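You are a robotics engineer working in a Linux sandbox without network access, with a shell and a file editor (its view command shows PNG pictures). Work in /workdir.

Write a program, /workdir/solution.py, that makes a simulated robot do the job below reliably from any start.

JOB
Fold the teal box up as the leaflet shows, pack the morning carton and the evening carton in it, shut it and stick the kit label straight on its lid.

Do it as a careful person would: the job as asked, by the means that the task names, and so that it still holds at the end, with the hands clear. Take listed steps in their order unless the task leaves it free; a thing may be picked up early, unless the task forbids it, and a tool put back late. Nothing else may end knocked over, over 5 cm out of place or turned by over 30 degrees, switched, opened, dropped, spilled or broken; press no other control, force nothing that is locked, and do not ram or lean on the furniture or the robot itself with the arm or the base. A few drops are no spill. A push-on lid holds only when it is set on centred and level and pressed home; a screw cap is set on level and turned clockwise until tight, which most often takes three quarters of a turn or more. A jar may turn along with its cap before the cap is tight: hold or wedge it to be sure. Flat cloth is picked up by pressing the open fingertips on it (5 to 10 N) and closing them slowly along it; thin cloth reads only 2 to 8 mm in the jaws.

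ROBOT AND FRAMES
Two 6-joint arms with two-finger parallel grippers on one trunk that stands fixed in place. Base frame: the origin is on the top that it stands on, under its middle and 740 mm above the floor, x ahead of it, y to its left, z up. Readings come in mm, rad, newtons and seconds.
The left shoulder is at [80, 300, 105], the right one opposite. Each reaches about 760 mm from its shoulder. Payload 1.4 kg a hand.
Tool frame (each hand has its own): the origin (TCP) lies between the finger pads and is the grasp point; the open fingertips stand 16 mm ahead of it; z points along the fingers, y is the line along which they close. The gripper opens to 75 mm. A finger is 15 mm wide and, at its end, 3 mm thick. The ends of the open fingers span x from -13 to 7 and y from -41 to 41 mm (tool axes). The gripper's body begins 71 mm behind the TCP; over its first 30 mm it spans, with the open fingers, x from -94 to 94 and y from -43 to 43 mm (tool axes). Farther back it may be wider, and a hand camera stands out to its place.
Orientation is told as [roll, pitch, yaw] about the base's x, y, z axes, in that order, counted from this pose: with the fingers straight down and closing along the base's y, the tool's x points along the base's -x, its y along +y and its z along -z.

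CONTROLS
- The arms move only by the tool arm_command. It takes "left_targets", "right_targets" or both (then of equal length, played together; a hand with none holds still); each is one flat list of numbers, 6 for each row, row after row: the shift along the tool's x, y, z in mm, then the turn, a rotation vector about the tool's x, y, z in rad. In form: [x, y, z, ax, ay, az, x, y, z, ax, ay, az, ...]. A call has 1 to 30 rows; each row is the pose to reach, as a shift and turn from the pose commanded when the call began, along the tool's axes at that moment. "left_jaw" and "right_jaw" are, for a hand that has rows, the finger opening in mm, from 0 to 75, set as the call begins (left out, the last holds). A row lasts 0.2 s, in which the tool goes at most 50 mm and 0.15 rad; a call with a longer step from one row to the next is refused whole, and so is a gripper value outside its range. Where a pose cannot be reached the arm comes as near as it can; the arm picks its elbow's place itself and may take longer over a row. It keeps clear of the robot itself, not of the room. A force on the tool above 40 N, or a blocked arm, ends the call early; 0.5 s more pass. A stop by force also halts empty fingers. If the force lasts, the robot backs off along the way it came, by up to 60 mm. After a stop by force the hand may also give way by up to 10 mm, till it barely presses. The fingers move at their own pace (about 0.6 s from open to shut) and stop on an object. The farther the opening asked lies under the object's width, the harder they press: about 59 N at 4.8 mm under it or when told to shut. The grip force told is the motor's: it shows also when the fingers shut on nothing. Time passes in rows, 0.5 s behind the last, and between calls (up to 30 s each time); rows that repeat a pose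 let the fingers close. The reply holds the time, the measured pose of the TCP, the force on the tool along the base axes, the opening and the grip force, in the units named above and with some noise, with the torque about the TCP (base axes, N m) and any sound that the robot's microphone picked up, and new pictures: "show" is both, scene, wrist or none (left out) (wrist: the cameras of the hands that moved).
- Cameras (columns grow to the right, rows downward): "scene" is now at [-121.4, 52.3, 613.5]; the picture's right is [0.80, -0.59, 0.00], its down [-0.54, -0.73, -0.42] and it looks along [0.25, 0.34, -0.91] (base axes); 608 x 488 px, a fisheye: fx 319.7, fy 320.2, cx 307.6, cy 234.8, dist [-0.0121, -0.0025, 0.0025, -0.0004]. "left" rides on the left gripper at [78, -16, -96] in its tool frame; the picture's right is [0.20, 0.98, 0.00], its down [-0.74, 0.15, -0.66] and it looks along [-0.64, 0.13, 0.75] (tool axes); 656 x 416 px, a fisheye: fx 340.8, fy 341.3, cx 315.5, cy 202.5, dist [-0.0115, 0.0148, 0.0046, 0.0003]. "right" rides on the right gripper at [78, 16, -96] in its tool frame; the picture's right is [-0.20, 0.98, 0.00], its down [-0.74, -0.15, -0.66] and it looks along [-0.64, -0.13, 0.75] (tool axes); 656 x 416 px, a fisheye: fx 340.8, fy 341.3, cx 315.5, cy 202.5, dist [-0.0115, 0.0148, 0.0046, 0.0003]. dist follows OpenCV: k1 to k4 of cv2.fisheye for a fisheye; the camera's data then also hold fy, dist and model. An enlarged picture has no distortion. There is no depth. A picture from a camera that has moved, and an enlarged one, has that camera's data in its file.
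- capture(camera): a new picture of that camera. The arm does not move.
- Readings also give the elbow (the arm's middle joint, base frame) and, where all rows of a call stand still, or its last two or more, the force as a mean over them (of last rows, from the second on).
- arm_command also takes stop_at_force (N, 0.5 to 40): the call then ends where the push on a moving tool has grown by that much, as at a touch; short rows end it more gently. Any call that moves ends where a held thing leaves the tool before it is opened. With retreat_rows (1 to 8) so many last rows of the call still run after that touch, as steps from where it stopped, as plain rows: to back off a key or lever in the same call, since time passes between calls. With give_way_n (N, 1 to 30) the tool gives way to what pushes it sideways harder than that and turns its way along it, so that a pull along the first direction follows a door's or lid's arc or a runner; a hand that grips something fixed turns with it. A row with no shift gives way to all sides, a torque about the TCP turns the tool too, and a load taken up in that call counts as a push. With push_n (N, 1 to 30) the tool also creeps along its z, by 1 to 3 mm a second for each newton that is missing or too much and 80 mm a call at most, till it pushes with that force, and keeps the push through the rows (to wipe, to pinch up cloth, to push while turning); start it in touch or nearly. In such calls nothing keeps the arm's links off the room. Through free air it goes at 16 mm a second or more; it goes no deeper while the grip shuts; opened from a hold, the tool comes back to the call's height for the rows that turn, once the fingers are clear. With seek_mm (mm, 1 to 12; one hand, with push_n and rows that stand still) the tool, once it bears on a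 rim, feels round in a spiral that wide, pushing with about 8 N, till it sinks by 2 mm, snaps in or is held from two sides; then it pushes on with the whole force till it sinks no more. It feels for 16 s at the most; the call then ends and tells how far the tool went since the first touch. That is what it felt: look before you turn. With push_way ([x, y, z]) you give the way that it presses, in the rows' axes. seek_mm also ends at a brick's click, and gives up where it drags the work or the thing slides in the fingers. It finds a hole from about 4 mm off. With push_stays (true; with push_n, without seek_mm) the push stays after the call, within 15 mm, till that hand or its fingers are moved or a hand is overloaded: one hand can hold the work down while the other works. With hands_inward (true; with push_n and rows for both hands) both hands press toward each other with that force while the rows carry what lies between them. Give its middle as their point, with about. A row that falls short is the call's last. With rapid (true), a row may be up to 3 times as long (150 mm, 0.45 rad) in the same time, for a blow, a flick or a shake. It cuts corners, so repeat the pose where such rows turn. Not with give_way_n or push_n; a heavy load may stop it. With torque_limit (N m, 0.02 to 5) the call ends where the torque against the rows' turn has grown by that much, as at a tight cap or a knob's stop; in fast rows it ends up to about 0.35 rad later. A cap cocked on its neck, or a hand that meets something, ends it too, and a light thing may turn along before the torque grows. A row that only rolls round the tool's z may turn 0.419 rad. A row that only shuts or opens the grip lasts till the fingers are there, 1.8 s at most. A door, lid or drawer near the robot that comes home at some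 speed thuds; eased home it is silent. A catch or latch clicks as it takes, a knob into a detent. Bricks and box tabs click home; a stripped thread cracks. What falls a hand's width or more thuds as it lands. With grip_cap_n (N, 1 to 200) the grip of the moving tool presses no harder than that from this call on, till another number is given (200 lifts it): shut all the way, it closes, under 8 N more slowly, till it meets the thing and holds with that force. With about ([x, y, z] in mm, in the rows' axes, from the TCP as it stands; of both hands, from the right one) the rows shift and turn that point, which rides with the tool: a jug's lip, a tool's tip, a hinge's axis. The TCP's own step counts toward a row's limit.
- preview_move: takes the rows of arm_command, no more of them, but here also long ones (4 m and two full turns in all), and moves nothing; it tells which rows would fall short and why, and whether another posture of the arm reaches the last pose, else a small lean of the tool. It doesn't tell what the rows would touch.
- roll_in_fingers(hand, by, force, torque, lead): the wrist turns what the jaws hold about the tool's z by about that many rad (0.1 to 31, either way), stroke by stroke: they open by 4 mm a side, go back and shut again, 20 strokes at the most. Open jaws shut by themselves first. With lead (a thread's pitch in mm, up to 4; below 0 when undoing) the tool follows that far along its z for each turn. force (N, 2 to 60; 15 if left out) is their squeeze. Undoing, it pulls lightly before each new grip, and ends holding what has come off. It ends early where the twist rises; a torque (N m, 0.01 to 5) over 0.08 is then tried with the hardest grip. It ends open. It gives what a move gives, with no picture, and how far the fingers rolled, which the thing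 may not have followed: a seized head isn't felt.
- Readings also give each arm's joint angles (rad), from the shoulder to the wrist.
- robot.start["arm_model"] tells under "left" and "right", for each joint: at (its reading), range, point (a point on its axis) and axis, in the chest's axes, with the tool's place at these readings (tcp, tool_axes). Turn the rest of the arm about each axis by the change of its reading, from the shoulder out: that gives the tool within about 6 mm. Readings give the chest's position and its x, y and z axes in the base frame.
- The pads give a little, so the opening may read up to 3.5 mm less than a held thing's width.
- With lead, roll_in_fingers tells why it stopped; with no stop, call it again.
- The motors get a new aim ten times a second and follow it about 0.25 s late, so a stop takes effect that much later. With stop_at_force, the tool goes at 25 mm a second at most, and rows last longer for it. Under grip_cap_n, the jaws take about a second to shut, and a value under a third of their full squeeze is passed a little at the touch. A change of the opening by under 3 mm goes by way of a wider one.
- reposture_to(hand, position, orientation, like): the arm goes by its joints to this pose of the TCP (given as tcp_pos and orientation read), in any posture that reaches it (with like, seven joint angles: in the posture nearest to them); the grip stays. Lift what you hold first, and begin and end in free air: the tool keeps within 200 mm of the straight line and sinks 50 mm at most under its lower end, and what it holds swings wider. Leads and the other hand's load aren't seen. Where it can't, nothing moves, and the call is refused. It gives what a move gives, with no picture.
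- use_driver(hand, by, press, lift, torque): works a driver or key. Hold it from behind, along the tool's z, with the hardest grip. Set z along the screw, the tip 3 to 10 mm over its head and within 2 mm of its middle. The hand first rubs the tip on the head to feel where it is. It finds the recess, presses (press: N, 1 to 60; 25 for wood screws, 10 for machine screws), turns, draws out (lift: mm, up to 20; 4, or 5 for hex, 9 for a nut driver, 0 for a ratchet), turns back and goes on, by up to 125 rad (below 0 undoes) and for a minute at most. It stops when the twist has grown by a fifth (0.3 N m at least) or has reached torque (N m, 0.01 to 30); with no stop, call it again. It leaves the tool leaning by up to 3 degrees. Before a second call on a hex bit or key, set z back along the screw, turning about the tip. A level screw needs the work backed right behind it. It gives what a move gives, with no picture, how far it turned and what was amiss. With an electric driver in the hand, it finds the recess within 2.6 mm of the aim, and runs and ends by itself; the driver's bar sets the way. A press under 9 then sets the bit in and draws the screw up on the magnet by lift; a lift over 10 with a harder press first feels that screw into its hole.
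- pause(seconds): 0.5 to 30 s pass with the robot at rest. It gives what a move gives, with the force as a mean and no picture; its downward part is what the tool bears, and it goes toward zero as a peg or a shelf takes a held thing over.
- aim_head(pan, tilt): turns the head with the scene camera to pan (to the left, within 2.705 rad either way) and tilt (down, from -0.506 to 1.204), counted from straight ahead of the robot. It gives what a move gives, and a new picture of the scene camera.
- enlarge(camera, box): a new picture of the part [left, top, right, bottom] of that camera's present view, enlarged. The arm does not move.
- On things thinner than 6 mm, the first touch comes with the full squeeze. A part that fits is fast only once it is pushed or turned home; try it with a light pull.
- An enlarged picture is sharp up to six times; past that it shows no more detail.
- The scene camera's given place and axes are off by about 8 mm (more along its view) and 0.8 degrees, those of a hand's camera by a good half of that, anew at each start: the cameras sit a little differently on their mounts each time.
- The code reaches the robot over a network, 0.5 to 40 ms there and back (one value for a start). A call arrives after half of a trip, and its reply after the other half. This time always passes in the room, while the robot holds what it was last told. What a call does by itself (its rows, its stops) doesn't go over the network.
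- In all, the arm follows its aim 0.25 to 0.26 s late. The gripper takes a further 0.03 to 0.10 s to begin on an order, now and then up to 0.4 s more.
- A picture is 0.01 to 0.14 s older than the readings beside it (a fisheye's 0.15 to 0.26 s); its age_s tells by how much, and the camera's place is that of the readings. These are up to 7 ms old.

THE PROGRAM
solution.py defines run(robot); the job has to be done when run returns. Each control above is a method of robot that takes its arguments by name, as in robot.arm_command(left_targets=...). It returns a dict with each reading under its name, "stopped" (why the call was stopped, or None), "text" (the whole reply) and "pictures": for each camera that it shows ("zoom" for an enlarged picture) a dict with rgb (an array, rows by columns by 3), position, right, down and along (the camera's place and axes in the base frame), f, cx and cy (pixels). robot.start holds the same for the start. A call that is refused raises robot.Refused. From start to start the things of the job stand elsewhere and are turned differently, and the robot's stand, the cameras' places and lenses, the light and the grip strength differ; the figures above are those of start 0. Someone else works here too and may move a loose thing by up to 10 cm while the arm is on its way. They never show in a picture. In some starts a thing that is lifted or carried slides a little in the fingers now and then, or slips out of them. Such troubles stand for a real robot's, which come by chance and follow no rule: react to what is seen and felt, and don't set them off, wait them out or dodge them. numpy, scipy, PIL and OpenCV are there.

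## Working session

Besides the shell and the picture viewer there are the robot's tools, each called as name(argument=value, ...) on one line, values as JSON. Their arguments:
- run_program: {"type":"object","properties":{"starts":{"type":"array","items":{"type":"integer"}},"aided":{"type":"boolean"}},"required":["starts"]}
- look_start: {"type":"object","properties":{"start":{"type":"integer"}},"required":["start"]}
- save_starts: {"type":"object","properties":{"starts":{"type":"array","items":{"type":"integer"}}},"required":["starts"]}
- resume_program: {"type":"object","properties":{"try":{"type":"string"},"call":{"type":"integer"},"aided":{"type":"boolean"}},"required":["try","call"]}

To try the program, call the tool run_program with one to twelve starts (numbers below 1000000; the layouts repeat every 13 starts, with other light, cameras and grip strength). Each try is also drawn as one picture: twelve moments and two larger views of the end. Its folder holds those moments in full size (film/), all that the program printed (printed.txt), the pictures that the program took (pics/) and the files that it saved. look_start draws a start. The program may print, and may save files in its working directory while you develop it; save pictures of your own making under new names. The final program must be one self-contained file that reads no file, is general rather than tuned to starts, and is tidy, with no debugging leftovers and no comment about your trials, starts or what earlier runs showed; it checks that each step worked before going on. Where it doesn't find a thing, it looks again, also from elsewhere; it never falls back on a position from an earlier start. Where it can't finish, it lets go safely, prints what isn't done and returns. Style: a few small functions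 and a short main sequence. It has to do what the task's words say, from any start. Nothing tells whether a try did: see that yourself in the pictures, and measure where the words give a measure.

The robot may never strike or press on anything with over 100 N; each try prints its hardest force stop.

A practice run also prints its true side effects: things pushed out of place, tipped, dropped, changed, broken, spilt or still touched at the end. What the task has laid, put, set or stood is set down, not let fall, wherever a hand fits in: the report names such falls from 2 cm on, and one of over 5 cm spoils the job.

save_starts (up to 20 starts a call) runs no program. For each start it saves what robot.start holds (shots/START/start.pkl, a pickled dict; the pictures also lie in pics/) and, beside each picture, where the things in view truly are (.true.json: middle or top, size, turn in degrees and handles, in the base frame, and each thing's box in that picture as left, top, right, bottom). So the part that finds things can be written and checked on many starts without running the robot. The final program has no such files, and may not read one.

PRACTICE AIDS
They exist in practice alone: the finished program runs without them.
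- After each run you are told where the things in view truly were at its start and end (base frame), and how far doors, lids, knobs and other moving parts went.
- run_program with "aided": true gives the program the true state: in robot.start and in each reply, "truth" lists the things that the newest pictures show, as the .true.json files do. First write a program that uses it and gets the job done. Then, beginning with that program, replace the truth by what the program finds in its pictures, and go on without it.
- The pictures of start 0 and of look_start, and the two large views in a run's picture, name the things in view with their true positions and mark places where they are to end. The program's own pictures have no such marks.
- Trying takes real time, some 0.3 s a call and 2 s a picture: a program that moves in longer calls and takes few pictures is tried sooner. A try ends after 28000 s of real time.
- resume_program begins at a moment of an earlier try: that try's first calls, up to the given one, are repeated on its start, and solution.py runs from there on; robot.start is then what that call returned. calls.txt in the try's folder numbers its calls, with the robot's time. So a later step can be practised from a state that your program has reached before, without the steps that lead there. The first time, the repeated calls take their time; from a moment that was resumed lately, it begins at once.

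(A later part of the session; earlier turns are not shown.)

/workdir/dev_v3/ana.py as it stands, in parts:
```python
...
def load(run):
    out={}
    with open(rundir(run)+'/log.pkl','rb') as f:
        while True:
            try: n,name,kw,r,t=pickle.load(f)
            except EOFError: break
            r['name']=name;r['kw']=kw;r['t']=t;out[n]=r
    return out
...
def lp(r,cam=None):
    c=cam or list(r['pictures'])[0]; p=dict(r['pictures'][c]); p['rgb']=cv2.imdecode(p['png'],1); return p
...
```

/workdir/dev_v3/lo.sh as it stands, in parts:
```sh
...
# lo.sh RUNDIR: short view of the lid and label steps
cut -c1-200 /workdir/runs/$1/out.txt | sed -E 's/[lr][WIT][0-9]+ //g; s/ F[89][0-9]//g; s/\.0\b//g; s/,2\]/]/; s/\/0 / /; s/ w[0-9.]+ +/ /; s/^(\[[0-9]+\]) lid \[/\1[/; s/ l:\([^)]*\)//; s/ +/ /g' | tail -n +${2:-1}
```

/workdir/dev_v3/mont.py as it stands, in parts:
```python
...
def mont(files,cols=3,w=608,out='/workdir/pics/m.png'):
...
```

run_program(starts=[63,65,66,70,75,76,78,84], aided=true)

```text
start 63: the program ran to its end; ended at 124 s after 99 calls; force stops 0; side effects: tk label is still touched; picture: runs/086_start63/film.png
truly, at the start (base frame, mm): teal box middle [128.0, -96.0, 2.0], turned -88.0 degrees; morning carton middle [9.0, 159.0, 9.0], turned -96.0 degrees; teal box inside top [132.0, -96.0, 3.0], turned -88.0 degrees; evening carton middle [277.0, 137.0, 9.0], turned 154.0 degrees; kit label middle [185.0, -477.0, 75.0], turned -90.0 degrees; box leaflet middle [454.0, -314.0, 133.0], turned -103.0 degrees; teal box right lid wing middle [292.0, -188.0, 2.0], turned to 0.0 degrees (shut 90.0, open 0.0); teal box right back ear middle [212.0, -200.0, 2.0], turned to 0.0 degrees (shut 90.0, open 0.0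); teal box right inner wall middle [135.0, -279.0, 2.0], turned to -0.0 degrees (shut 90.0, open 0.0); label feeder middle [225.0, -477.0, 38.0], turned -90.0 degrees; teal box right wall top middle [134.0, -247.0, 2.0], turned to -0.0 degrees (shut 90.0, open 0.0); teal box right outer wall middle [133.0, -214.0, 2.0], turned to -0.0 degrees (shut 90.0, open 0.0); teal box lid middle [288.0, -89.0, 2.0], turned to -0.0 degrees (shut 90.0, open 0.0); teal box tuck flap middle [364.0, -86.0, 2.0], turned to -0.0 degrees (shut 90.0, open 0.0); teal box back wall middle [209.0, -93.0, 2.0], turned to -0.0 degrees (shut 90.0, open 0.0); teal box right front ear middle [53.0, -207.0, 2.0], turned to -0.0 degrees (shut 90.0, open 0.0)
truly, at the end (base frame, mm): teal box middle [128.0, -96.0, 2.0], turned -88.0 degrees; morning carton middle [9.0, 159.0, 9.0], turned -96.0 degrees; teal box inside top [132.0, -96.0, 3.0], turned -88.0 degrees; evening carton middle [277.0, 137.0, 9.0], turned 154.0 degrees; kit label middle [228.0, -92.0, 120.0], turned -15.0 degrees; teal box back wall middle [209.0, -93.0, 2.0], turned to -0.0 degrees (shut 90.0, open 0.0); teal box right back ear middle [212.0, -200.0, 2.0], turned to 0.0 degrees (shut 90.0, open 0.0); teal box lid middle [288.0, -89.0, 2.0], turned to -0.0 degrees (shut 90.0, open 0.0); teal box right lid wing middle [292.0, -188.0, 2.0], turned to 0.0 degrees (shut 90.0, open 0.0); teal box right outer wall middle [133.0, -214.0, 2.0], turned to -0.0 degrees (shut 90.0, open 0.0); teal box right wall top middle [134.0, -247.0, 2.0], turned to -0.0 degrees (shut 90.0, open 0.0); teal box tuck flap middle [364.0, -86.0, 2.0], turned to -0.0 degrees (shut 90.0, open 0.0); teal box left back ear middle [203.0, 15.0,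 2.0], turned to 0.0 degrees (shut 90.0, open 0.0); teal box left lid wing middle [284.0, 9.0, 2.0], turned to 0.0 degrees (shut 90.0, open 0.0); teal box right inner wall middle [135.0, -279.0, 2.0], turned to -0.0 degrees (shut 90.0, open 0.0); teal box front wall middle [47.0, -99.0, 2.0], turned to 0.0 degrees (shut 90.0, open 0.0)
truly, parts that move: teal box right lid wing turns from 90 (shut) to 0 (open) degrees: 0 at the start, 0 to 0 on the way, 0 at the end; teal box right back ear turns from 90 (shut) to 0 (open) degrees: 0 at the start, 0 to 0 on the way, 0 at the end; teal box right inner wall turns from 90 (shut) to 0 (open) degrees: -0 at the start, -0 to -0 on the way, -0 at the end; teal box right wall top turns from 90 (shut) to 0 (open) degrees: -0 at the start, -0 to -0 on the way, -0 at the end; teal box right outer wall turns from 90 (shut) to 0 (open) degrees: -0 at the start, -0 to -0 on the way, -0 at the end; teal box lid turns from 90 (shut) to 0 (open) degrees: -0 at the start, -0 to -0 on the way, -0 at the end; teal box tuck flap turns from 90 (shut) to 0 (open) degrees: -0 at the start, -0 to -0 on the way, -0 at the end; teal box back wall turns from 90 (shut) to 0 (open) degrees: -0 at the start, -0 to -0 on the way, -0 at the end

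start 65: the program ran to its end; ended at 151 s after 114 calls; force stops 0; side effects: tk label is still touched; picture: runs/086_start65/film.png
truly, at the start (base frame, mm): teal box middle [231.0, 252.0, 2.0], turned 76.0 degrees; morning carton middle [290.0, -126.0, 9.0], turned 3.0 degrees; teal box inside top [227.0, 253.0, 3.0], turned 76.0 degrees; evening carton middle [86.0, -130.0, 9.0], turned -33.0 degrees; kit label middle [52.0, 531.0, 75.0], turned 52.0 degrees; teal box right front ear middle [335.0, 337.0, 2.0], turned to -0.0 degrees (shut 90.0, open 0.0); teal box front wall middle [310.0, 233.0, 2.0], turned to 0.0 degrees (shut 90.0, open 0.0); teal box right outer wall middle [260.0, 367.0, 2.0], turned to -0.0 degrees (shut 90.0, open 0.0); teal box right wall top middle [268.0, 399.0, 2.0], turned to -0.0 degrees (shut 90.0, open 0.0); teal box right inner wall middle [276.0, 430.0, 2.0], turned to -0.0 degrees (shut 90.0, open 0.0); teal box left front ear middle [282.0, 129.0, 2.0], turned to -0.0 degrees (shut 90.0, open 0.0); teal box right back ear middle [180.0, 376.0, 2.0], turned to 0.0 degrees (shut 90.0, open 0.0); teal box back wall middle [153.0, 272.0, 2.0], turned to -0.0 degrees (shut 90.0, open 0.0); teal box left outer wall middle [203.0, 138.0, 2.0], turned to -0.0 degrees (shut 90.0, open 0.0); teal box left wall top middle [194.0, 106.0, 2.0], turned to -0.0 degrees (shut 90.0, open 0.0); teal box left back ear middle [128.0, 168.0, 2.0], turned to 0.0 degrees (shut 90.0, open 0.0)
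truly, at the end (base frame, mm): teal box middle [231.0, 252.0, 2.0], turned 76.0 degrees; morning carton middle [290.0, -126.0, 9.0], turned 3.0 degrees; evening carton middle [86.0, -130.0, 9.0], turned -33.0 degrees; kit label middle [223.0, -87.0, 125.0], turned -147.0 degrees; teal box left inner wall middle [187.0, 75.0, 2.0], turned to -0.0 degrees (shut 90.0, open 0.0); teal box left wall top middle [194.0, 106.0, 2.0], turned to -0.0 degrees (shut 90.0, open 0.0); teal box left outer wall middle [203.0, 138.0, 2.0], turned to -0.0 degrees (shut 90.0, open 0.0); teal box left back ear middle [128.0, 168.0, 2.0], turned to 0.0 degrees (shut 90.0, open 0.0); teal box front wall middle [310.0, 233.0, 2.0], turned to 0.0 degrees (shut 90.0, open 0.0); teal box left lid wing middle [52.0, 196.0, 2.0], turned to 0.0 degrees (shut 90.0, open 0.0); teal box back wall middle [153.0, 272.0, 2.0], turned to -0.0 degrees (shut 90.0, open 0.0); red tray middle [150.0, -640.0, 18.0], turned 90.0 degrees; teal box lid middle [76.0, 291.0, 2.0], turned to -0.0 degrees (shut 90.0, open 0.0); teal box right front ear middle [335.0, 337.0, 2.0], turned to -0.0 degrees (shut 90.0, open 0.0); teal box right outer wall middle [260.0, 367.0, 2.0], turned to -0.0 degrees (shut 90.0, open 0.0); teal box tuck flap middle [2.0, 310.0, 2.0], turned to -0.0 degrees (shut 90.0, open 0.0)
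truly, parts that move: teal box right front ear turns from 90 (shut) to 0 (open) degrees: -0 at the start, -0 to -0 on the way, -0 at the end; teal box front wall turns from 90 (shut) to 0 (open) degrees: 0 at the start, 0 to 0 on the way, 0 at the end; teal box right outer wall turns from 90 (shut) to 0 (open) degrees: -0 at the start, -0 to -0 on the way, -0 at the end; teal box right wall top turns from 90 (shut) to 0 (open) degrees: -0 at the start, -0 to -0 on the way, -0 at the end; teal box right inner wall turns from 90 (shut) to 0 (open) degrees: -0 at the start, -0 to -0 on the way, -0 at the end; teal box left front ear turns from 90 (shut) to 0 (open) degrees: -0 at the start, -0 to -0 on the way, -0 at the end; teal box right back ear turns from 90 (shut) to 0 (open) degrees: 0 at the start, 0 to 0 on the way, 0 at the end; teal box back wall turns from 90 (shut) to 0 (open) degrees: -0 at the start, -0 to -0 on the way, -0 at the end

start 66: the program ran to its end; ended at 140 s after 113 calls; force stops 0; side effects: tk label is still touched; picture: runs/086_start66/film.png
truly, at the start (base frame, mm): teal box middle [199.0, -129.0, 2.0], turned 125.0 degrees; morning carton middle [187.0, -470.0, 9.0], turned 18.0 degrees; teal box inside top [196.0, -131.0, 3.0], turned 125.0 degrees; evening carton middle [65.0, -475.0, 9.0], turned 57.0 degrees; kit label middle [228.0, 170.0, 75.0], turned 94.0 degrees; teal box left inner wall middle [304.0, -279.0, 2.0], turned to -0.0 degrees (shut 90.0, open 0.0); teal box left wall top middle [285.0, -253.0, 2.0], turned to -0.0 degrees (shut 90.0, open 0.0); teal box left front ear middle [326.0, -171.0, 2.0], turned to -0.0 degrees (shut 90.0, open 0.0); teal box left outer wall middle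 [267.0, -226.0, 2.0], turned to -0.0 degrees (shut 90.0, open 0.0); teal box left back ear middle [195.0, -262.0, 2.0], turned to 0.0 degrees (shut 90.0, open 0.0); label feeder middle [188.0, 167.0, 38.0], turned 94.0 degrees; teal box front wall middle [266.0, -83.0, 2.0], turned to 0.0 degrees (shut 90.0, open 0.0); teal box left lid wing middle [124.0, -301.0, 2.0], turned to 0.0 degrees (shut 90.0, open 0.0); teal box back wall middle [133.0, -175.0, 2.0], turned to -0.0 degrees (shut 90.0, open 0.0); teal box lid middle [68.0, -220.0, 2.0], turned to -0.0 degrees (shut 90.0, open 0.0); teal box right front ear middle [203.0, 5.0, 2.0], turned to -0.0 degrees (shut 90.0, open 0.0)
truly, at the end (base frame, mm): teal box middle [199.0, -129.0, 2.0], turned 125.0 degrees; morning carton middle [187.0, -470.0, 9.0], turned 18.0 degrees; teal box inside top [196.0, -131.0, 3.0], turned 125.0 degrees; evening carton middle [65.0, -475.0, 9.0], turned 57.0 degrees; kit label middle [224.0, -87.0, 127.0], turned 87.0 degrees; teal box front wall middle [266.0, -83.0, 2.0], turned to 0.0 degrees (shut 90.0, open 0.0); teal box left front ear middle [326.0, -171.0, 2.0], turned to -0.0 degrees (shut 90.0, open 0.0); teal box left outer wall middle [267.0, -226.0, 2.0], turned to -0.0 degrees (shut 90.0, open 0.0); teal box back wall middle [133.0, -175.0, 2.0], turned to -0.0 degrees (shut 90.0, open 0.0); teal box right front ear middle [203.0, 5.0, 2.0], turned to -0.0 degrees (shut 90.0, open 0.0); teal box left wall top middle [285.0, -253.0, 2.0], turned to -0.0 degrees (shut 90.0, open 0.0); teal box right outer wall middle [132.0, -32.0, 2.0], turned to -0.0 degrees (shut 90.0, open 0.0); teal box left back ear middle [195.0, -262.0, 2.0], turned to 0.0 degrees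 (shut 90.0, open 0.0); teal box left inner wall middle [304.0, -279.0, 2.0], turned to -0.0 degrees (shut 90.0, open 0.0); teal box right wall top middle [113.0, -5.0, 2.0], turned to -0.0 degrees (shut 90.0, open 0.0); teal box right back ear middle [73.0, -86.0, 2.0], turned to 0.0 degrees (shut 90.0, open 0.0)
truly, parts that move: teal box left inner wall turns from 90 (shut) to 0 (open) degrees: -0 at the start, -0 to -0 on the way, -0 at the end; teal box left wall top turns from 90 (shut) to 0 (open) degrees: -0 at the start, -0 to -0 on the way, -0 at the end; teal box left front ear turns from 90 (shut) to 0 (open) degrees: -0 at the start, -0 to -0 on the way, -0 at the end; teal box left outer wall turns from 90 (shut) to 0 (open) degrees: -0 at the start, -0 to -0 on the way, -0 at the end; teal box left back ear turns from 90 (shut) to 0 (open) degrees: 0 at the start, 0 to 0 on the way, 0 at the end; teal box front wall turns from 90 (shut) to 0 (open) degrees: 0 at the start, 0 to 0 on the way, 0 at the end; teal box left lid wing turns from 90 (shut) to 0 (open) degrees: 0 at the start, 0 to 0 on the way, 0 at the end; teal box back wall turns from 90 (shut) to 0 (open) degrees: -0 at the start, -0 to -0 on the way, -0 at the end

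start 70: the program ran to its end; ended at 150 s after 114 calls; force stops 0; side effects: tk label is still touched; picture: runs/086_start70/film.png
truly, at the start (base frame, mm): teal box middle [173.0, 134.0, 2.0], turned 104.0 degrees; morning carton middle [195.0, -190.0, 9.0], turned 50.0 degrees; teal box inside top [169.0, 133.0, 3.0], turned 104.0 degrees; evening carton middle [31.0, -116.0, 9.0], turned -81.0 degrees; kit label middle [139.0, 497.0, 75.0], turned 99.0 degrees; teal box right front ear middle [223.0, 257.0, 2.0], turned to -0.0 degrees (shut 90.0, open 0.0); teal box front wall middle [251.0, 154.0, 2.0], turned to 0.0 degrees (shut 90.0, open 0.0); teal box right outer wall middle [144.0, 248.0, 2.0], turned to -0.0 degrees (shut 90.0, open 0.0); teal box right wall top middle [136.0, 280.0, 2.0], turned to -0.0 degrees (shut 90.0, open 0.0); teal box right inner wall middle [128.0, 311.0, 2.0], turned to -0.0 degrees (shut 90.0, open 0.0); teal box left front ear middle [276.0, 49.0, 2.0], turned to -0.0 degrees (shut 90.0, open 0.0); teal box left inner wall middle [217.0, -43.0, 2.0], turned to -0.0 degrees (shut 90.0, open 0.0); teal box right back ear middle [69.0, 219.0, 2.0], turned to 0.0 degrees (shut 90.0, open 0.0); teal box left outer wall middle [201.0, 19.0, 2.0], turned to -0.0 degrees (shut 90.0, open 0.0); teal box left wall top middle [209.0, -12.0, 2.0], turned to -0.0 degrees (shut 90.0, open 0.0); label feeder middle [99.0, 490.0, 38.0], turned 99.0 degrees
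truly, at the end (base frame, mm): teal box middle [173.0, 134.0, 2.0], turned 104.0 degrees; morning carton middle [195.0, -190.0, 9.0], turned 50.0 degrees; teal box inside top [169.0, 133.0, 3.0], turned 104.0 degrees; evening carton middle [31.0, -116.0, 9.0], turned -81.0 degrees; kit label middle [219.0, -77.0, 129.0], turned -112.0 degrees; teal box left inner wall middle [217.0, -43.0, 2.0], turned to -0.0 degrees (shut 90.0, open 0.0); teal box left wall top middle [209.0, -12.0, 2.0], turned to -0.0 degrees (shut 90.0, open 0.0); teal box left outer wall middle [201.0, 19.0, 2.0], turned to -0.0 degrees (shut 90.0, open 0.0); teal box left back ear middle [122.0, 10.0, 2.0], turned to 0.0 degrees (shut 90.0, open 0.0); teal box left front ear middle [276.0, 49.0, 2.0], turned to -0.0 degrees (shut 90.0, open 0.0); teal box left lid wing middle [41.0, -1.0, 2.0], turned to 0.0 degrees (shut 90.0, open 0.0); teal box back wall middle [94.0, 114.0, 2.0], turned to -0.0 degrees (shut 90.0, open 0.0); teal box front wall middle [251.0, 154.0, 2.0], turned to 0.0 degrees (shut 90.0, open 0.0); teal box lid middle [17.0, 95.0, 2.0], turned to -0.0 degrees (shut 90.0, open 0.0); teal box tuck flap middle [-56.0, 76.0, 2.0], turned to -0.0 degrees (shut 90.0, open 0.0); teal box right back ear middle [69.0, 219.0, 2.0], turned to 0.0 degrees (shut 90.0, open 0.0)
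truly, parts that move: teal box right front ear turns from 90 (shut) to 0 (open) degrees: -0 at the start, -0 to -0 on the way, -0 at the end; teal box front wall turns from 90 (shut) to 0 (open) degrees: 0 at the start, 0 to 0 on the way, 0 at the end; teal box right outer wall turns from 90 (shut) to 0 (open) degrees: -0 at the start, -0 to -0 on the way, -0 at the end; teal box right wall top turns from 90 (shut) to 0 (open) degrees: -0 at the start, -0 to -0 on the way, -0 at the end; teal box right inner wall turns from 90 (shut) to 0 (open) degrees: -0 at the start, -0 to -0 on the way, -0 at the end; teal box left front ear turns from 90 (shut) to 0 (open) degrees: -0 at the start, -0 to -0 on the way, -0 at the end; teal box left inner wall turns from 90 (shut) to 0 (open) degrees: -0 at the start, -0 to -0 on the way, -0 at the end; teal box right back ear turns from 90 (shut) to 0 (open) degrees: 0 at the start, 0 to 0 on the way, 0 at the end

start 75: the program ran to its end; ended at 120 s after 99 calls; force stops 0; side effects: tk label is still touched; picture: runs/086_start75/film.png
truly, at the start (base frame, mm): teal box middle [262.0, -20.0, 2.0], turned 93.0 degrees; morning carton middle [205.0, -449.0, 9.0], turned 78.0 degrees; teal box inside top [258.0, -20.0, 3.0], turned 93.0 degrees; evening carton middle [261.0, -321.0, 9.0], turned 141.0 degrees; kit label middle [266.0, 375.0, 75.0], turned 127.0 degrees; label feeder middle [234.0, 351.0, 38.0], turned 127.0 degrees; teal box left inner wall middle [273.0, -202.0, 2.0], turned to -0.0 degrees (shut 90.0, open 0.0); teal box left wall top middle [271.0, -170.0, 2.0], turned to -0.0 degrees (shut 90.0, open 0.0); teal box left front ear middle [348.0, -122.0, 2.0], turned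 to -0.0 degrees (shut 90.0, open 0.0); teal box right inner wall middle [251.0, 163.0, 2.0], turned to -0.0 degrees (shut 90.0, open 0.0); teal box left outer wall middle [269.0, -138.0, 2.0], turned to -0.0 degrees (shut 90.0, open 0.0); teal box right front ear middle [335.0, 92.0, 2.0], turned to -0.0 degrees (shut 90.0, open 0.0); teal box right wall top middle [253.0, 131.0, 2.0], turned to -0.0 degrees (shut 90.0, open 0.0); teal box right outer wall middle [255.0, 98.0, 2.0], turned to -0.0 degrees (shut 90.0, open 0.0); teal box left back ear middle [189.0, -132.0, 2.0], turned to 0.0 degrees (shut 90.0, open 0.0); teal box front wall middle [342.0, -15.0, 2.0], turned to 0.0 degrees (shut 90.0, open 0.0)
truly, at the end (base frame, mm): teal box middle [262.0, -20.0, 2.0], turned 93.0 degrees; morning carton middle [205.0, -449.0, 9.0], turned 78.0 degrees; teal box inside top [258.0, -20.0, 3.0], turned 93.0 degrees; evening carton middle [261.0, -321.0, 9.0], turned 141.0 degrees; kit label middle [225.0, -82.0, 127.0], turned 66.0 degrees; teal box left outer wall middle [269.0, -138.0, 2.0], turned to -0.0 degrees (shut 90.0, open 0.0); teal box back wall middle [181.0, -25.0, 2.0], turned to -0.0 degrees (shut 90.0, open 0.0); teal box left back ear middle [189.0, -132.0, 2.0], turned to 0.0 degrees (shut 90.0, open 0.0); teal box front wall middle [342.0, -15.0, 2.0], turned to 0.0 degrees (shut 90.0, open 0.0); teal box left wall top middle [271.0, -170.0, 2.0], turned to -0.0 degrees (shut 90.0, open 0.0); teal box left front ear middle [348.0, -122.0, 2.0], turned to -0.0 degrees (shut 90.0, open 0.0); teal box left inner wall middle [273.0, -202.0, 2.0], turned to -0.0 degrees (shut 90.0, open 0.0); teal box left lid wing middle [107.0, -128.0, 2.0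], turned to 0.0 degrees (shut 90.0, open 0.0); teal box lid middle [102.0, -29.0, 2.0], turned to -0.0 degrees (shut 90.0, open 0.0); teal box right outer wall middle [255.0, 98.0, 2.0], turned to -0.0 degrees (shut 90.0, open 0.0); teal box right back ear middle [176.0, 83.0, 2.0], turned to 0.0 degrees (shut 90.0, open 0.0)
truly, parts that move: teal box left inner wall turns from 90 (shut) to 0 (open) degrees: -0 at the start, -0 to -0 on the way, -0 at the end; teal box left wall top turns from 90 (shut) to 0 (open) degrees: -0 at the start, -0 to -0 on the way, -0 at the end; teal box left front ear turns from 90 (shut) to 0 (open) degrees: -0 at the start, -0 to -0 on the way, -0 at the end; teal box right inner wall turns from 90 (shut) to 0 (open) degrees: -0 at the start, -0 to -0 on the way, -0 at the end; teal box left outer wall turns from 90 (shut) to 0 (open) degrees: -0 at the start, -0 to -0 on the way, -0 at the end; teal box right front ear turns from 90 (shut) to 0 (open) degrees: -0 at the start, -0 to -0 on the way, -0 at the end; teal box right wall top turns from 90 (shut) to 0 (open) degrees: -0 at the start, -0 to -0 on the way, -0 at the end; teal box right outer wall turns from 90 (shut) to 0 (open) degrees: -0 at the start, -0 to -0 on the way, -0 at the end

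start 76: the program ran to its end; ended at 124 s after 99 calls; force stops 0; side effects: tk label is still touched; picture: runs/086_start76/film.png
truly, at the start (base frame, mm): teal box middle [128.0, -96.0, 2.0], turned -88.0 degrees; morning carton middle [9.0, 159.0, 9.0], turned -96.0 degrees; teal box inside top [132.0, -96.0, 3.0], turned -88.0 degrees; evening carton middle [277.0, 137.0, 9.0], turned 154.0 degrees; kit label middle [185.0, -477.0, 75.0], turned -90.0 degrees; box leaflet middle [454.0, -314.0, 133.0], turned -103.0 degrees; teal box right lid wing middle [292.0, -188.0, 2.0], turned to 0.0 degrees (shut 90.0, open 0.0); teal box right back ear middle [212.0, -200.0, 2.0], turned to 0.0 degrees (shut 90.0, open 0.0); teal box right inner wall middle [135.0, -279.0, 2.0], turned to -0.0 degrees (shut 90.0, open 0.0); label feeder middle [225.0, -477.0, 38.0], turned -90.0 degrees; teal box right wall top middle [134.0, -247.0, 2.0], turned to -0.0 degrees (shut 90.0, open 0.0); teal box right outer wall middle [133.0, -214.0, 2.0], turned to -0.0 degrees (shut 90.0, open 0.0); teal box lid middle [288.0, -89.0, 2.0], turned to -0.0 degrees (shut 90.0, open 0.0); teal box tuck flap middle [364.0, -86.0, 2.0], turned to -0.0 degrees (shut 90.0, open 0.0); teal box back wall middle [209.0, -93.0, 2.0], turned to -0.0 degrees (shut 90.0, open 0.0); teal box right front ear middle [53.0, -207.0, 2.0], turned to -0.0 degrees (shut 90.0, open 0.0)
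truly, at the end (base frame, mm): teal box middle [128.0, -96.0, 2.0], turned -88.0 degrees; morning carton middle [9.0, 159.0, 9.0], turned -96.0 degrees; teal box inside top [132.0, -96.0, 3.0], turned -88.0 degrees; evening carton middle [277.0, 137.0, 9.0], turned 154.0 degrees; kit label middle [228.0, -92.0, 120.0], turned -16.0 degrees; teal box back wall middle [209.0, -93.0, 2.0], turned to -0.0 degrees (shut 90.0, open 0.0); teal box right back ear middle [212.0, -200.0, 2.0], turned to 0.0 degrees (shut 90.0, open 0.0); teal box lid middle [288.0, -89.0, 2.0], turned to -0.0 degrees (shut 90.0, open 0.0); teal box right lid wing middle [292.0, -188.0, 2.0], turned to 0.0 degrees (shut 90.0, open 0.0); teal box right outer wall middle [133.0, -214.0, 2.0], turned to -0.0 degrees (shut 90.0, open 0.0); teal box right wall top middle [134.0, -247.0, 2.0], turned to -0.0 degrees (shut 90.0, open 0.0); teal box tuck flap middle [364.0, -86.0, 2.0], turned to -0.0 degrees (shut 90.0, open 0.0); teal box left back ear middle [203.0, 15.0, 2.0], turned to 0.0 degrees (shut 90.0, open 0.0); teal box left lid wing middle [284.0, 9.0, 2.0], turned to 0.0 degrees (shut 90.0, open 0.0); teal box right inner wall middle [135.0, -279.0, 2.0], turned to -0.0 degrees (shut 90.0, open 0.0); teal box front wall middle [47.0, -99.0, 2.0], turned to 0.0 degrees (shut 90.0, open 0.0)
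truly, parts that move: teal box right lid wing turns from 90 (shut) to 0 (open) degrees: 0 at the start, 0 to 0 on the way, 0 at the end; teal box right back ear turns from 90 (shut) to 0 (open) degrees: 0 at the start, 0 to 0 on the way, 0 at the end; teal box right inner wall turns from 90 (shut) to 0 (open) degrees: -0 at the start, -0 to -0 on the way, -0 at the end; teal box right wall top turns from 90 (shut) to 0 (open) degrees: -0 at the start, -0 to -0 on the way, -0 at the end; teal box right outer wall turns from 90 (shut) to 0 (open) degrees: -0 at the start, -0 to -0 on the way, -0 at the end; teal box lid turns from 90 (shut) to 0 (open) degrees: -0 at the start, -0 to -0 on the way, -0 at the end; teal box tuck flap turns from 90 (shut) to 0 (open) degrees: -0 at the start, -0 to -0 on the way, -0 at the end; teal box back wall turns from 90 (shut) to 0 (open) degrees: -0 at the start, -0 to -0 on the way, -0 at the end

start 78: the program ran to its end; ended at 150 s after 114 calls; force stops 0; side effects: tk label is still touched; picture: runs/086_start78/film.png
truly, at the start (base frame, mm): teal box middle [231.0, 252.0, 2.0], turned 76.0 degrees; morning carton middle [290.0, -126.0, 9.0], turned 3.0 degrees; teal box inside top [227.0, 253.0, 3.0], turned 76.0 degrees; evening carton middle [86.0, -130.0, 9.0], turned -33.0 degrees; kit label middle [52.0, 531.0, 75.0], turned 52.0 degrees; teal box right front ear middle [335.0, 337.0, 2.0], turned to -0.0 degrees (shut 90.0, open 0.0); teal box front wall middle [310.0, 233.0, 2.0], turned to 0.0 degrees (shut 90.0, open 0.0); teal box right outer wall middle [260.0, 367.0, 2.0], turned to -0.0 degrees (shut 90.0, open 0.0); teal box right wall top middle [268.0, 399.0, 2.0],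 turned to -0.0 degrees (shut 90.0, open 0.0); teal box right inner wall middle [276.0, 430.0, 2.0], turned to -0.0 degrees (shut 90.0, open 0.0); teal box left front ear middle [282.0, 129.0, 2.0], turned to -0.0 degrees (shut 90.0, open 0.0); teal box right back ear middle [180.0, 376.0, 2.0], turned to 0.0 degrees (shut 90.0, open 0.0); teal box back wall middle [153.0, 272.0, 2.0], turned to -0.0 degrees (shut 90.0, open 0.0); teal box left outer wall middle [203.0, 138.0, 2.0], turned to -0.0 degrees (shut 90.0, open 0.0); teal box left wall top middle [194.0, 106.0, 2.0], turned to -0.0 degrees (shut 90.0, open 0.0); teal box left back ear middle [128.0, 168.0, 2.0], turned to 0.0 degrees (shut 90.0, open 0.0)
truly, at the end (base frame, mm): teal box middle [231.0, 252.0, 2.0], turned 76.0 degrees; morning carton middle [290.0, -126.0, 9.0], turned 3.0 degrees; evening carton middle [86.0, -130.0, 9.0], turned -33.0 degrees; kit label middle [222.0, -87.0, 122.0], turned -149.0 degrees; teal box left inner wall middle [187.0, 75.0, 2.0], turned to -0.0 degrees (shut 90.0, open 0.0); teal box left wall top middle [194.0, 106.0, 2.0], turned to -0.0 degrees (shut 90.0, open 0.0); teal box left outer wall middle [203.0, 138.0, 2.0], turned to -0.0 degrees (shut 90.0, open 0.0); teal box left back ear middle [128.0, 168.0, 2.0], turned to 0.0 degrees (shut 90.0, open 0.0); teal box front wall middle [310.0, 233.0, 2.0], turned to 0.0 degrees (shut 90.0, open 0.0); teal box left lid wing middle [52.0, 196.0, 2.0], turned to 0.0 degrees (shut 90.0, open 0.0); teal box back wall middle [153.0, 272.0, 2.0], turned to -0.0 degrees (shut 90.0, open 0.0); red tray middle [150.0, -640.0, 18.0], turned 90.0 degrees; teal box lid middle [76.0, 291.0, 2.0], turned to -0.0 degrees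 (shut 90.0, open 0.0); teal box right front ear middle [335.0, 337.0, 2.0], turned to -0.0 degrees (shut 90.0, open 0.0); teal box right outer wall middle [260.0, 367.0, 2.0], turned to -0.0 degrees (shut 90.0, open 0.0); teal box tuck flap middle [2.0, 310.0, 2.0], turned to -0.0 degrees (shut 90.0, open 0.0)
truly, parts that move: teal box right front ear turns from 90 (shut) to 0 (open) degrees: -0 at the start, -0 to -0 on the way, -0 at the end; teal box front wall turns from 90 (shut) to 0 (open) degrees: 0 at the start, 0 to 0 on the way, 0 at the end; teal box right outer wall turns from 90 (shut) to 0 (open) degrees: -0 at the start, -0 to -0 on the way, -0 at the end; teal box right wall top turns from 90 (shut) to 0 (open) degrees: -0 at the start, -0 to -0 on the way, -0 at the end; teal box right inner wall turns from 90 (shut) to 0 (open) degrees: -0 at the start, -0 to -0 on the way, -0 at the end; teal box left front ear turns from 90 (shut) to 0 (open) degrees: -0 at the start, -0 to -0 on the way, -0 at the end; teal box right back ear turns from 90 (shut) to 0 (open) degrees: 0 at the start, 0 to 0 on the way, 0 at the end; teal box back wall turns from 90 (shut) to 0 (open) degrees: -0 at the start, -0 to -0 on the way, -0 at the end

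start 84: the program ran to its end; ended at 121 s after 99 calls; force stops 0; side effects: tk label is still touched; picture: runs/086_start84/film.png
truly, at the start (base frame, mm): teal box middle [149.0, -120.0, 2.0], turned -121.0 degrees; morning carton middle [236.0, 274.0, 9.0], turned 45.0 degrees; teal box inside top [152.0, -122.0, 3.0], turned -121.0 degrees; evening carton middle [127.0, 210.0, 9.0], turned 85.0 degrees; kit label middle [195.0, -466.0, 75.0], turned -121.0 degrees; teal box tuck flap middle [351.0, -242.0, 2.0], turned to -0.0 degrees (shut 90.0, open 0.0); teal box lid middle [286.0, -203.0, 2.0], turned to -0.0 degrees (shut 90.0, open 0.0); teal box right lid wing middle [236.0, -287.0, 2.0], turned to 0.0 degrees (shut 90.0, open 0.0); teal box left lid wing middle [337.0, -119.0, 2.0], turned to 0.0 degrees (shut 90.0, open 0.0); box leaflet middle [506.0, -97.0, 133.0], turned -88.0 degrees; teal box back wall middle [219.0, -162.0, 2.0], turned to -0.0 degrees (shut 90.0, open 0.0); label feeder middle [229.0, -486.0, 38.0], turned -121.0 degrees; teal box right back ear middle [162.0, -253.0, 2.0], turned to 0.0 degrees (shut 90.0, open 0.0); teal box left back ear middle [273.0, -69.0, 2.0], turned to 0.0 degrees (shut 90.0, open 0.0); teal box left inner wall middle [244.0, 37.0, 2.0], turned to -0.0 degrees (shut 90.0, open 0.0); teal box right outer wall middle [88.0, -221.0, 2.0], turned to -0.0 degrees (shut 90.0, open 0.0)
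truly, at the end (base frame, mm): teal box middle [149.0, -120.0, 2.0], turned -121.0 degrees; morning carton middle [236.0, 274.0, 9.0], turned 45.0 degrees; teal box inside top [152.0, -122.0, 3.0], turned -121.0 degrees; evening carton middle [127.0, 210.0, 9.0], turned 85.0 degrees; kit label middle [212.0, -96.0, 122.0], turned -9.0 degrees; teal box back wall middle [219.0, -162.0, 2.0], turned to -0.0 degrees (shut 90.0, open 0.0); teal box left back ear middle [273.0, -69.0, 2.0], turned to 0.0 degrees (shut 90.0, open 0.0); teal box lid middle [286.0, -203.0, 2.0], turned to -0.0 degrees (shut 90.0, open 0.0); teal box left outer wall middle [210.0, -19.0, 2.0], turned to -0.0 degrees (shut 90.0, open 0.0); teal box left lid wing middle [337.0, -119.0, 2.0], turned to 0.0 degrees (shut 90.0, open 0.0); teal box right back ear middle [162.0, -253.0, 2.0], turned to 0.0 degrees (shut 90.0, open 0.0); teal box left wall top middle [227.0, 9.0, 2.0], turned to -0.0 degrees (shut 90.0, open 0.0); teal box right lid wing middle [236.0, -287.0, 2.0], turned to 0.0 degrees (shut 90.0, open 0.0); teal box front wall middle [80.0, -78.0, 2.0], turned to 0.0 degrees (shut 90.0, open 0.0); teal box right outer wall middle [88.0, -221.0, 2.0], turned to -0.0 degrees (shut 90.0, open 0.0); teal box tuck flap middle [351.0, -242.0, 2.0], turned to -0.0 degrees (shut 90.0, open 0.0)
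truly, parts that move: teal box tuck flap turns from 90 (shut) to 0 (open) degrees: -0 at the start, -0 to -0 on the way, -0 at the end; teal box lid turns from 90 (shut) to 0 (open) degrees: -0 at the start, -0 to -0 on the way, -0 at the end; teal box right lid wing turns from 90 (shut) to 0 (open) degrees: 0 at the start, 0 to 0 on the way, 0 at the end; teal box left lid wing turns from 90 (shut) to 0 (open) degrees: 0 at the start, 0 to 0 on the way, 0 at the end; teal box back wall turns from 90 (shut) to 0 (open) degrees: -0 at the start, -0 to -0 on the way, -0 at the end; teal box right back ear turns from 90 (shut) to 0 (open) degrees: 0 at the start, 0 to 0 on the way, 0 at the end; teal box left back ear turns from 90 (shut) to 0 (open) degrees: 0 at the start, 0 to 0 on the way, 0 at the end; teal box left inner wall turns from 90 (shut) to 0 (open) degrees: -0 at the start, -0 to -0 on the way, -0 at the end
```

```bash
cd /workdir/runs; for s in 086_*; do echo "-- $s"; grep -E 'grasp|closing|taken|held|Error|Trouble|\] label' $s/out.txt | sed -E 's/ [lr]:\(.*\) w/ w/; s/box\[.*//; s/\.0\b//g; s/ +/ /g; s/ B[0-9]+.*//; s/^\[[0-9]+\] (closing )?//; s/[][(),]//g; s/ w[0-9.]+ *$//' | cut -c1-80 | tr '\n' '|'; echo; done; cut -c1-200 /tmp/fk.out | tail -30; cd ../dev; cat > s2_.py <<'E'
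from ana import *
ims=[]
for r in sys.argv[1:]:
    L=load(r);n=max(n for n in L if L[n]['name']=='enlarge');im=cv2.resize(lp(L[n])['rgb'],(260,260),interpolation=cv2.INTER_AREA);cv2.putText(im,r,(3,14),0,.5,(255,255,0));ims.append(im)
mont(ims,4,260)
E
python3 s2_.py 86_{63,65,66,70,75,76,78,84}
```

```text
-- 086_start63
grasp 41 15 right  10.5 -30.5 30.  31 |186 -477 86 -90 0|187 -477 87 -90 0|188 -477 88 -90 0|188 -477 88 -90 0|188 -477 88 -90 0|188 -477 88 -90 0|190 -476 90 -87 2|taken 191 -479 120 -71 60|label 80.78 -5.4 -4.9 12.  |held  10.2 -28.4 18.  -26 |
-- 086_start65
grasp 64 18 left -14. -31.2 -40.  55 |52 532 83 52 0|52 532 83 52 0|52 532 84 52 0|52 533 84 52 0|51 533 85 52 0|52 533 85 52 0|51 533 86 51 3|taken 39 537 126 42 38|label 80.73 -1.1 2.1 -5.  |held  -9.9 -36.1 -35.1 18 |
-- 086_start66
grasp 67 14 right -15. -33. -90. 75 |228 170 79 94 0|227 170 82 94 0|227 170 84 94 0|227 170 85 94 0|227 170 87 94 0|228 170 80 94 5|228 170 80 94 8|taken 210 167 132 94 22|label 90.64  5. -4. 1. |held -19.9 -29.3 -90.1 14 |
-- 086_start70
grasp 66 18 left -15. -32.7 -70.  55 |138 497 81 99 0|138 497 81 99 0|137 497 83 99 0|137 496 84 99 0|136 496 85 99 0|138 498 83 96 7|138 498 84 97 1|taken 125 493 128 90 34|label 80.66 -5. 0. -3. |held  -8.7 -35.2 -67.3 18 |
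-- 086_start75
grasp 57 14 left  15. -33. 90. 41 |266 372 84 127 0|266 372 85 126 2|266 372 86 126 5|266 372 87 126 8|266 371 88 126 7|266 372 88 126 10|265 373 85 129 9|taken 246 368 132 134 50|label 80.73  5. -2. 3. |held  8.4 -31.7 86.7 14 |
-- 086_start76
grasp 41 15 right  10.5 -30.5 30.  31 |186 -477 86 -90 0|187 -477 87 -90 0|188 -477 88 -90 0|189 -477 89 -90 0|189 -477 89 -90 0|190 -477 89 -90 1|193 -469 91 -76 11|taken 194 -481 122 -71 60|label 80.79 -3.9 -4.1 11.  |held  9. -29.1 19.  -20 |
-- 086_start78
grasp 64 18 left -14. -31.2 -40.  55 |52 532 83 52 0|52 533 84 52 0|51 533 85 52 0|51 534 86 52 0|52 535 87 48 6|52 534 87 48 15|53 533 87 48 6|taken 40 537 128 37 41|label 80.70 -1. 0.1 -7.  |held  -9.5 -34.5 -33.7 18 |
-- 086_start84
grasp 59 15 right  14. -31.2 40.  48 |196 -466 83 -121 0|197 -466 84 -121 0|198 -466 86 -121 0|199 -467 86 -121 0|200 -467 88 -121 0|200 -467 88 -121 0|199 -467 87 -121 1|taken 205 -475 123 -107 44|label 80.77 -4. -6.1 6.  |held  14.8 -27.4 32.9 14 |
  File "/workdir/dev/whole.py", line 2327, in place_label
    rig.label_grip = arm, show_label(arm, spot, camera), camera
                          ~~~~~~~~~~^^^^^^^^^^^^^^^^^^^
  File "/workdir/dev/whole.py", line 2103, in show_label
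    rig, eye, lid = arm.rig, arm.rig.scene.pose[:3, 3], carry(arm.rig.box, LID_TOP * Z)
                             ^^^^^^^^^^^^^^^^^^
AttributeError: 'NoneType' object has no attribute 'pose'
Traceback (most recent call last):
  File "/workdir/dev/fake.py", line 75, in <module>
    f=Fake(no);lab.run(f,*sys.argv[2:3],most=0)
               ~~~~~~~^^^^^^^^^^^^^^^^^^^^^^^^^
  File "/workdir/dev/lab.py", line 69, in run
    try: whole.run(robot);print('END',file=Lab.one.out,flush=True)
         ~~~~~~~~~^^^^^^^
  File "/workdir/dev/whole.py", line 2390, in run
    persist(rig, place_label, tries=6)
    ~~~~~~~^^^^^^^^^^^^^^^^^^^^^^^^^^^
  File "/workdir/dev/whole.py", line 2362, in persist
    return stage(rig, *arguments)
  File "/workdir/dev/whole.py", line 2327, in place_label
    rig.label_grip = arm, show_label(arm, spot, camera), camera
                          ~~~~~~~~~~^^^^^^^^^^^^^^^^^^^
  File "/workdir/dev/whole.py", line 2103, in show_label
    rig, eye, lid = arm.rig, arm.rig.scene.pose[:3, 3], carry(arm.rig.box, LID_TOP * Z)
                             ^^^^^^^^^^^^^^^^^^
AttributeError: 'NoneType' object has no attribute 'pose'
12: grasp 16 right; pack right 5; grasp 9 right; pack right 5; 
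11: grasp -6 left; pack left -5; grasp 6 left; pack left 5; 
0: grasp 17 right; pack right 5; grasp 12 right; pack right 4; 
5: grasp 11 right; pack right 4; grasp -0 right; pack right -0; 
```

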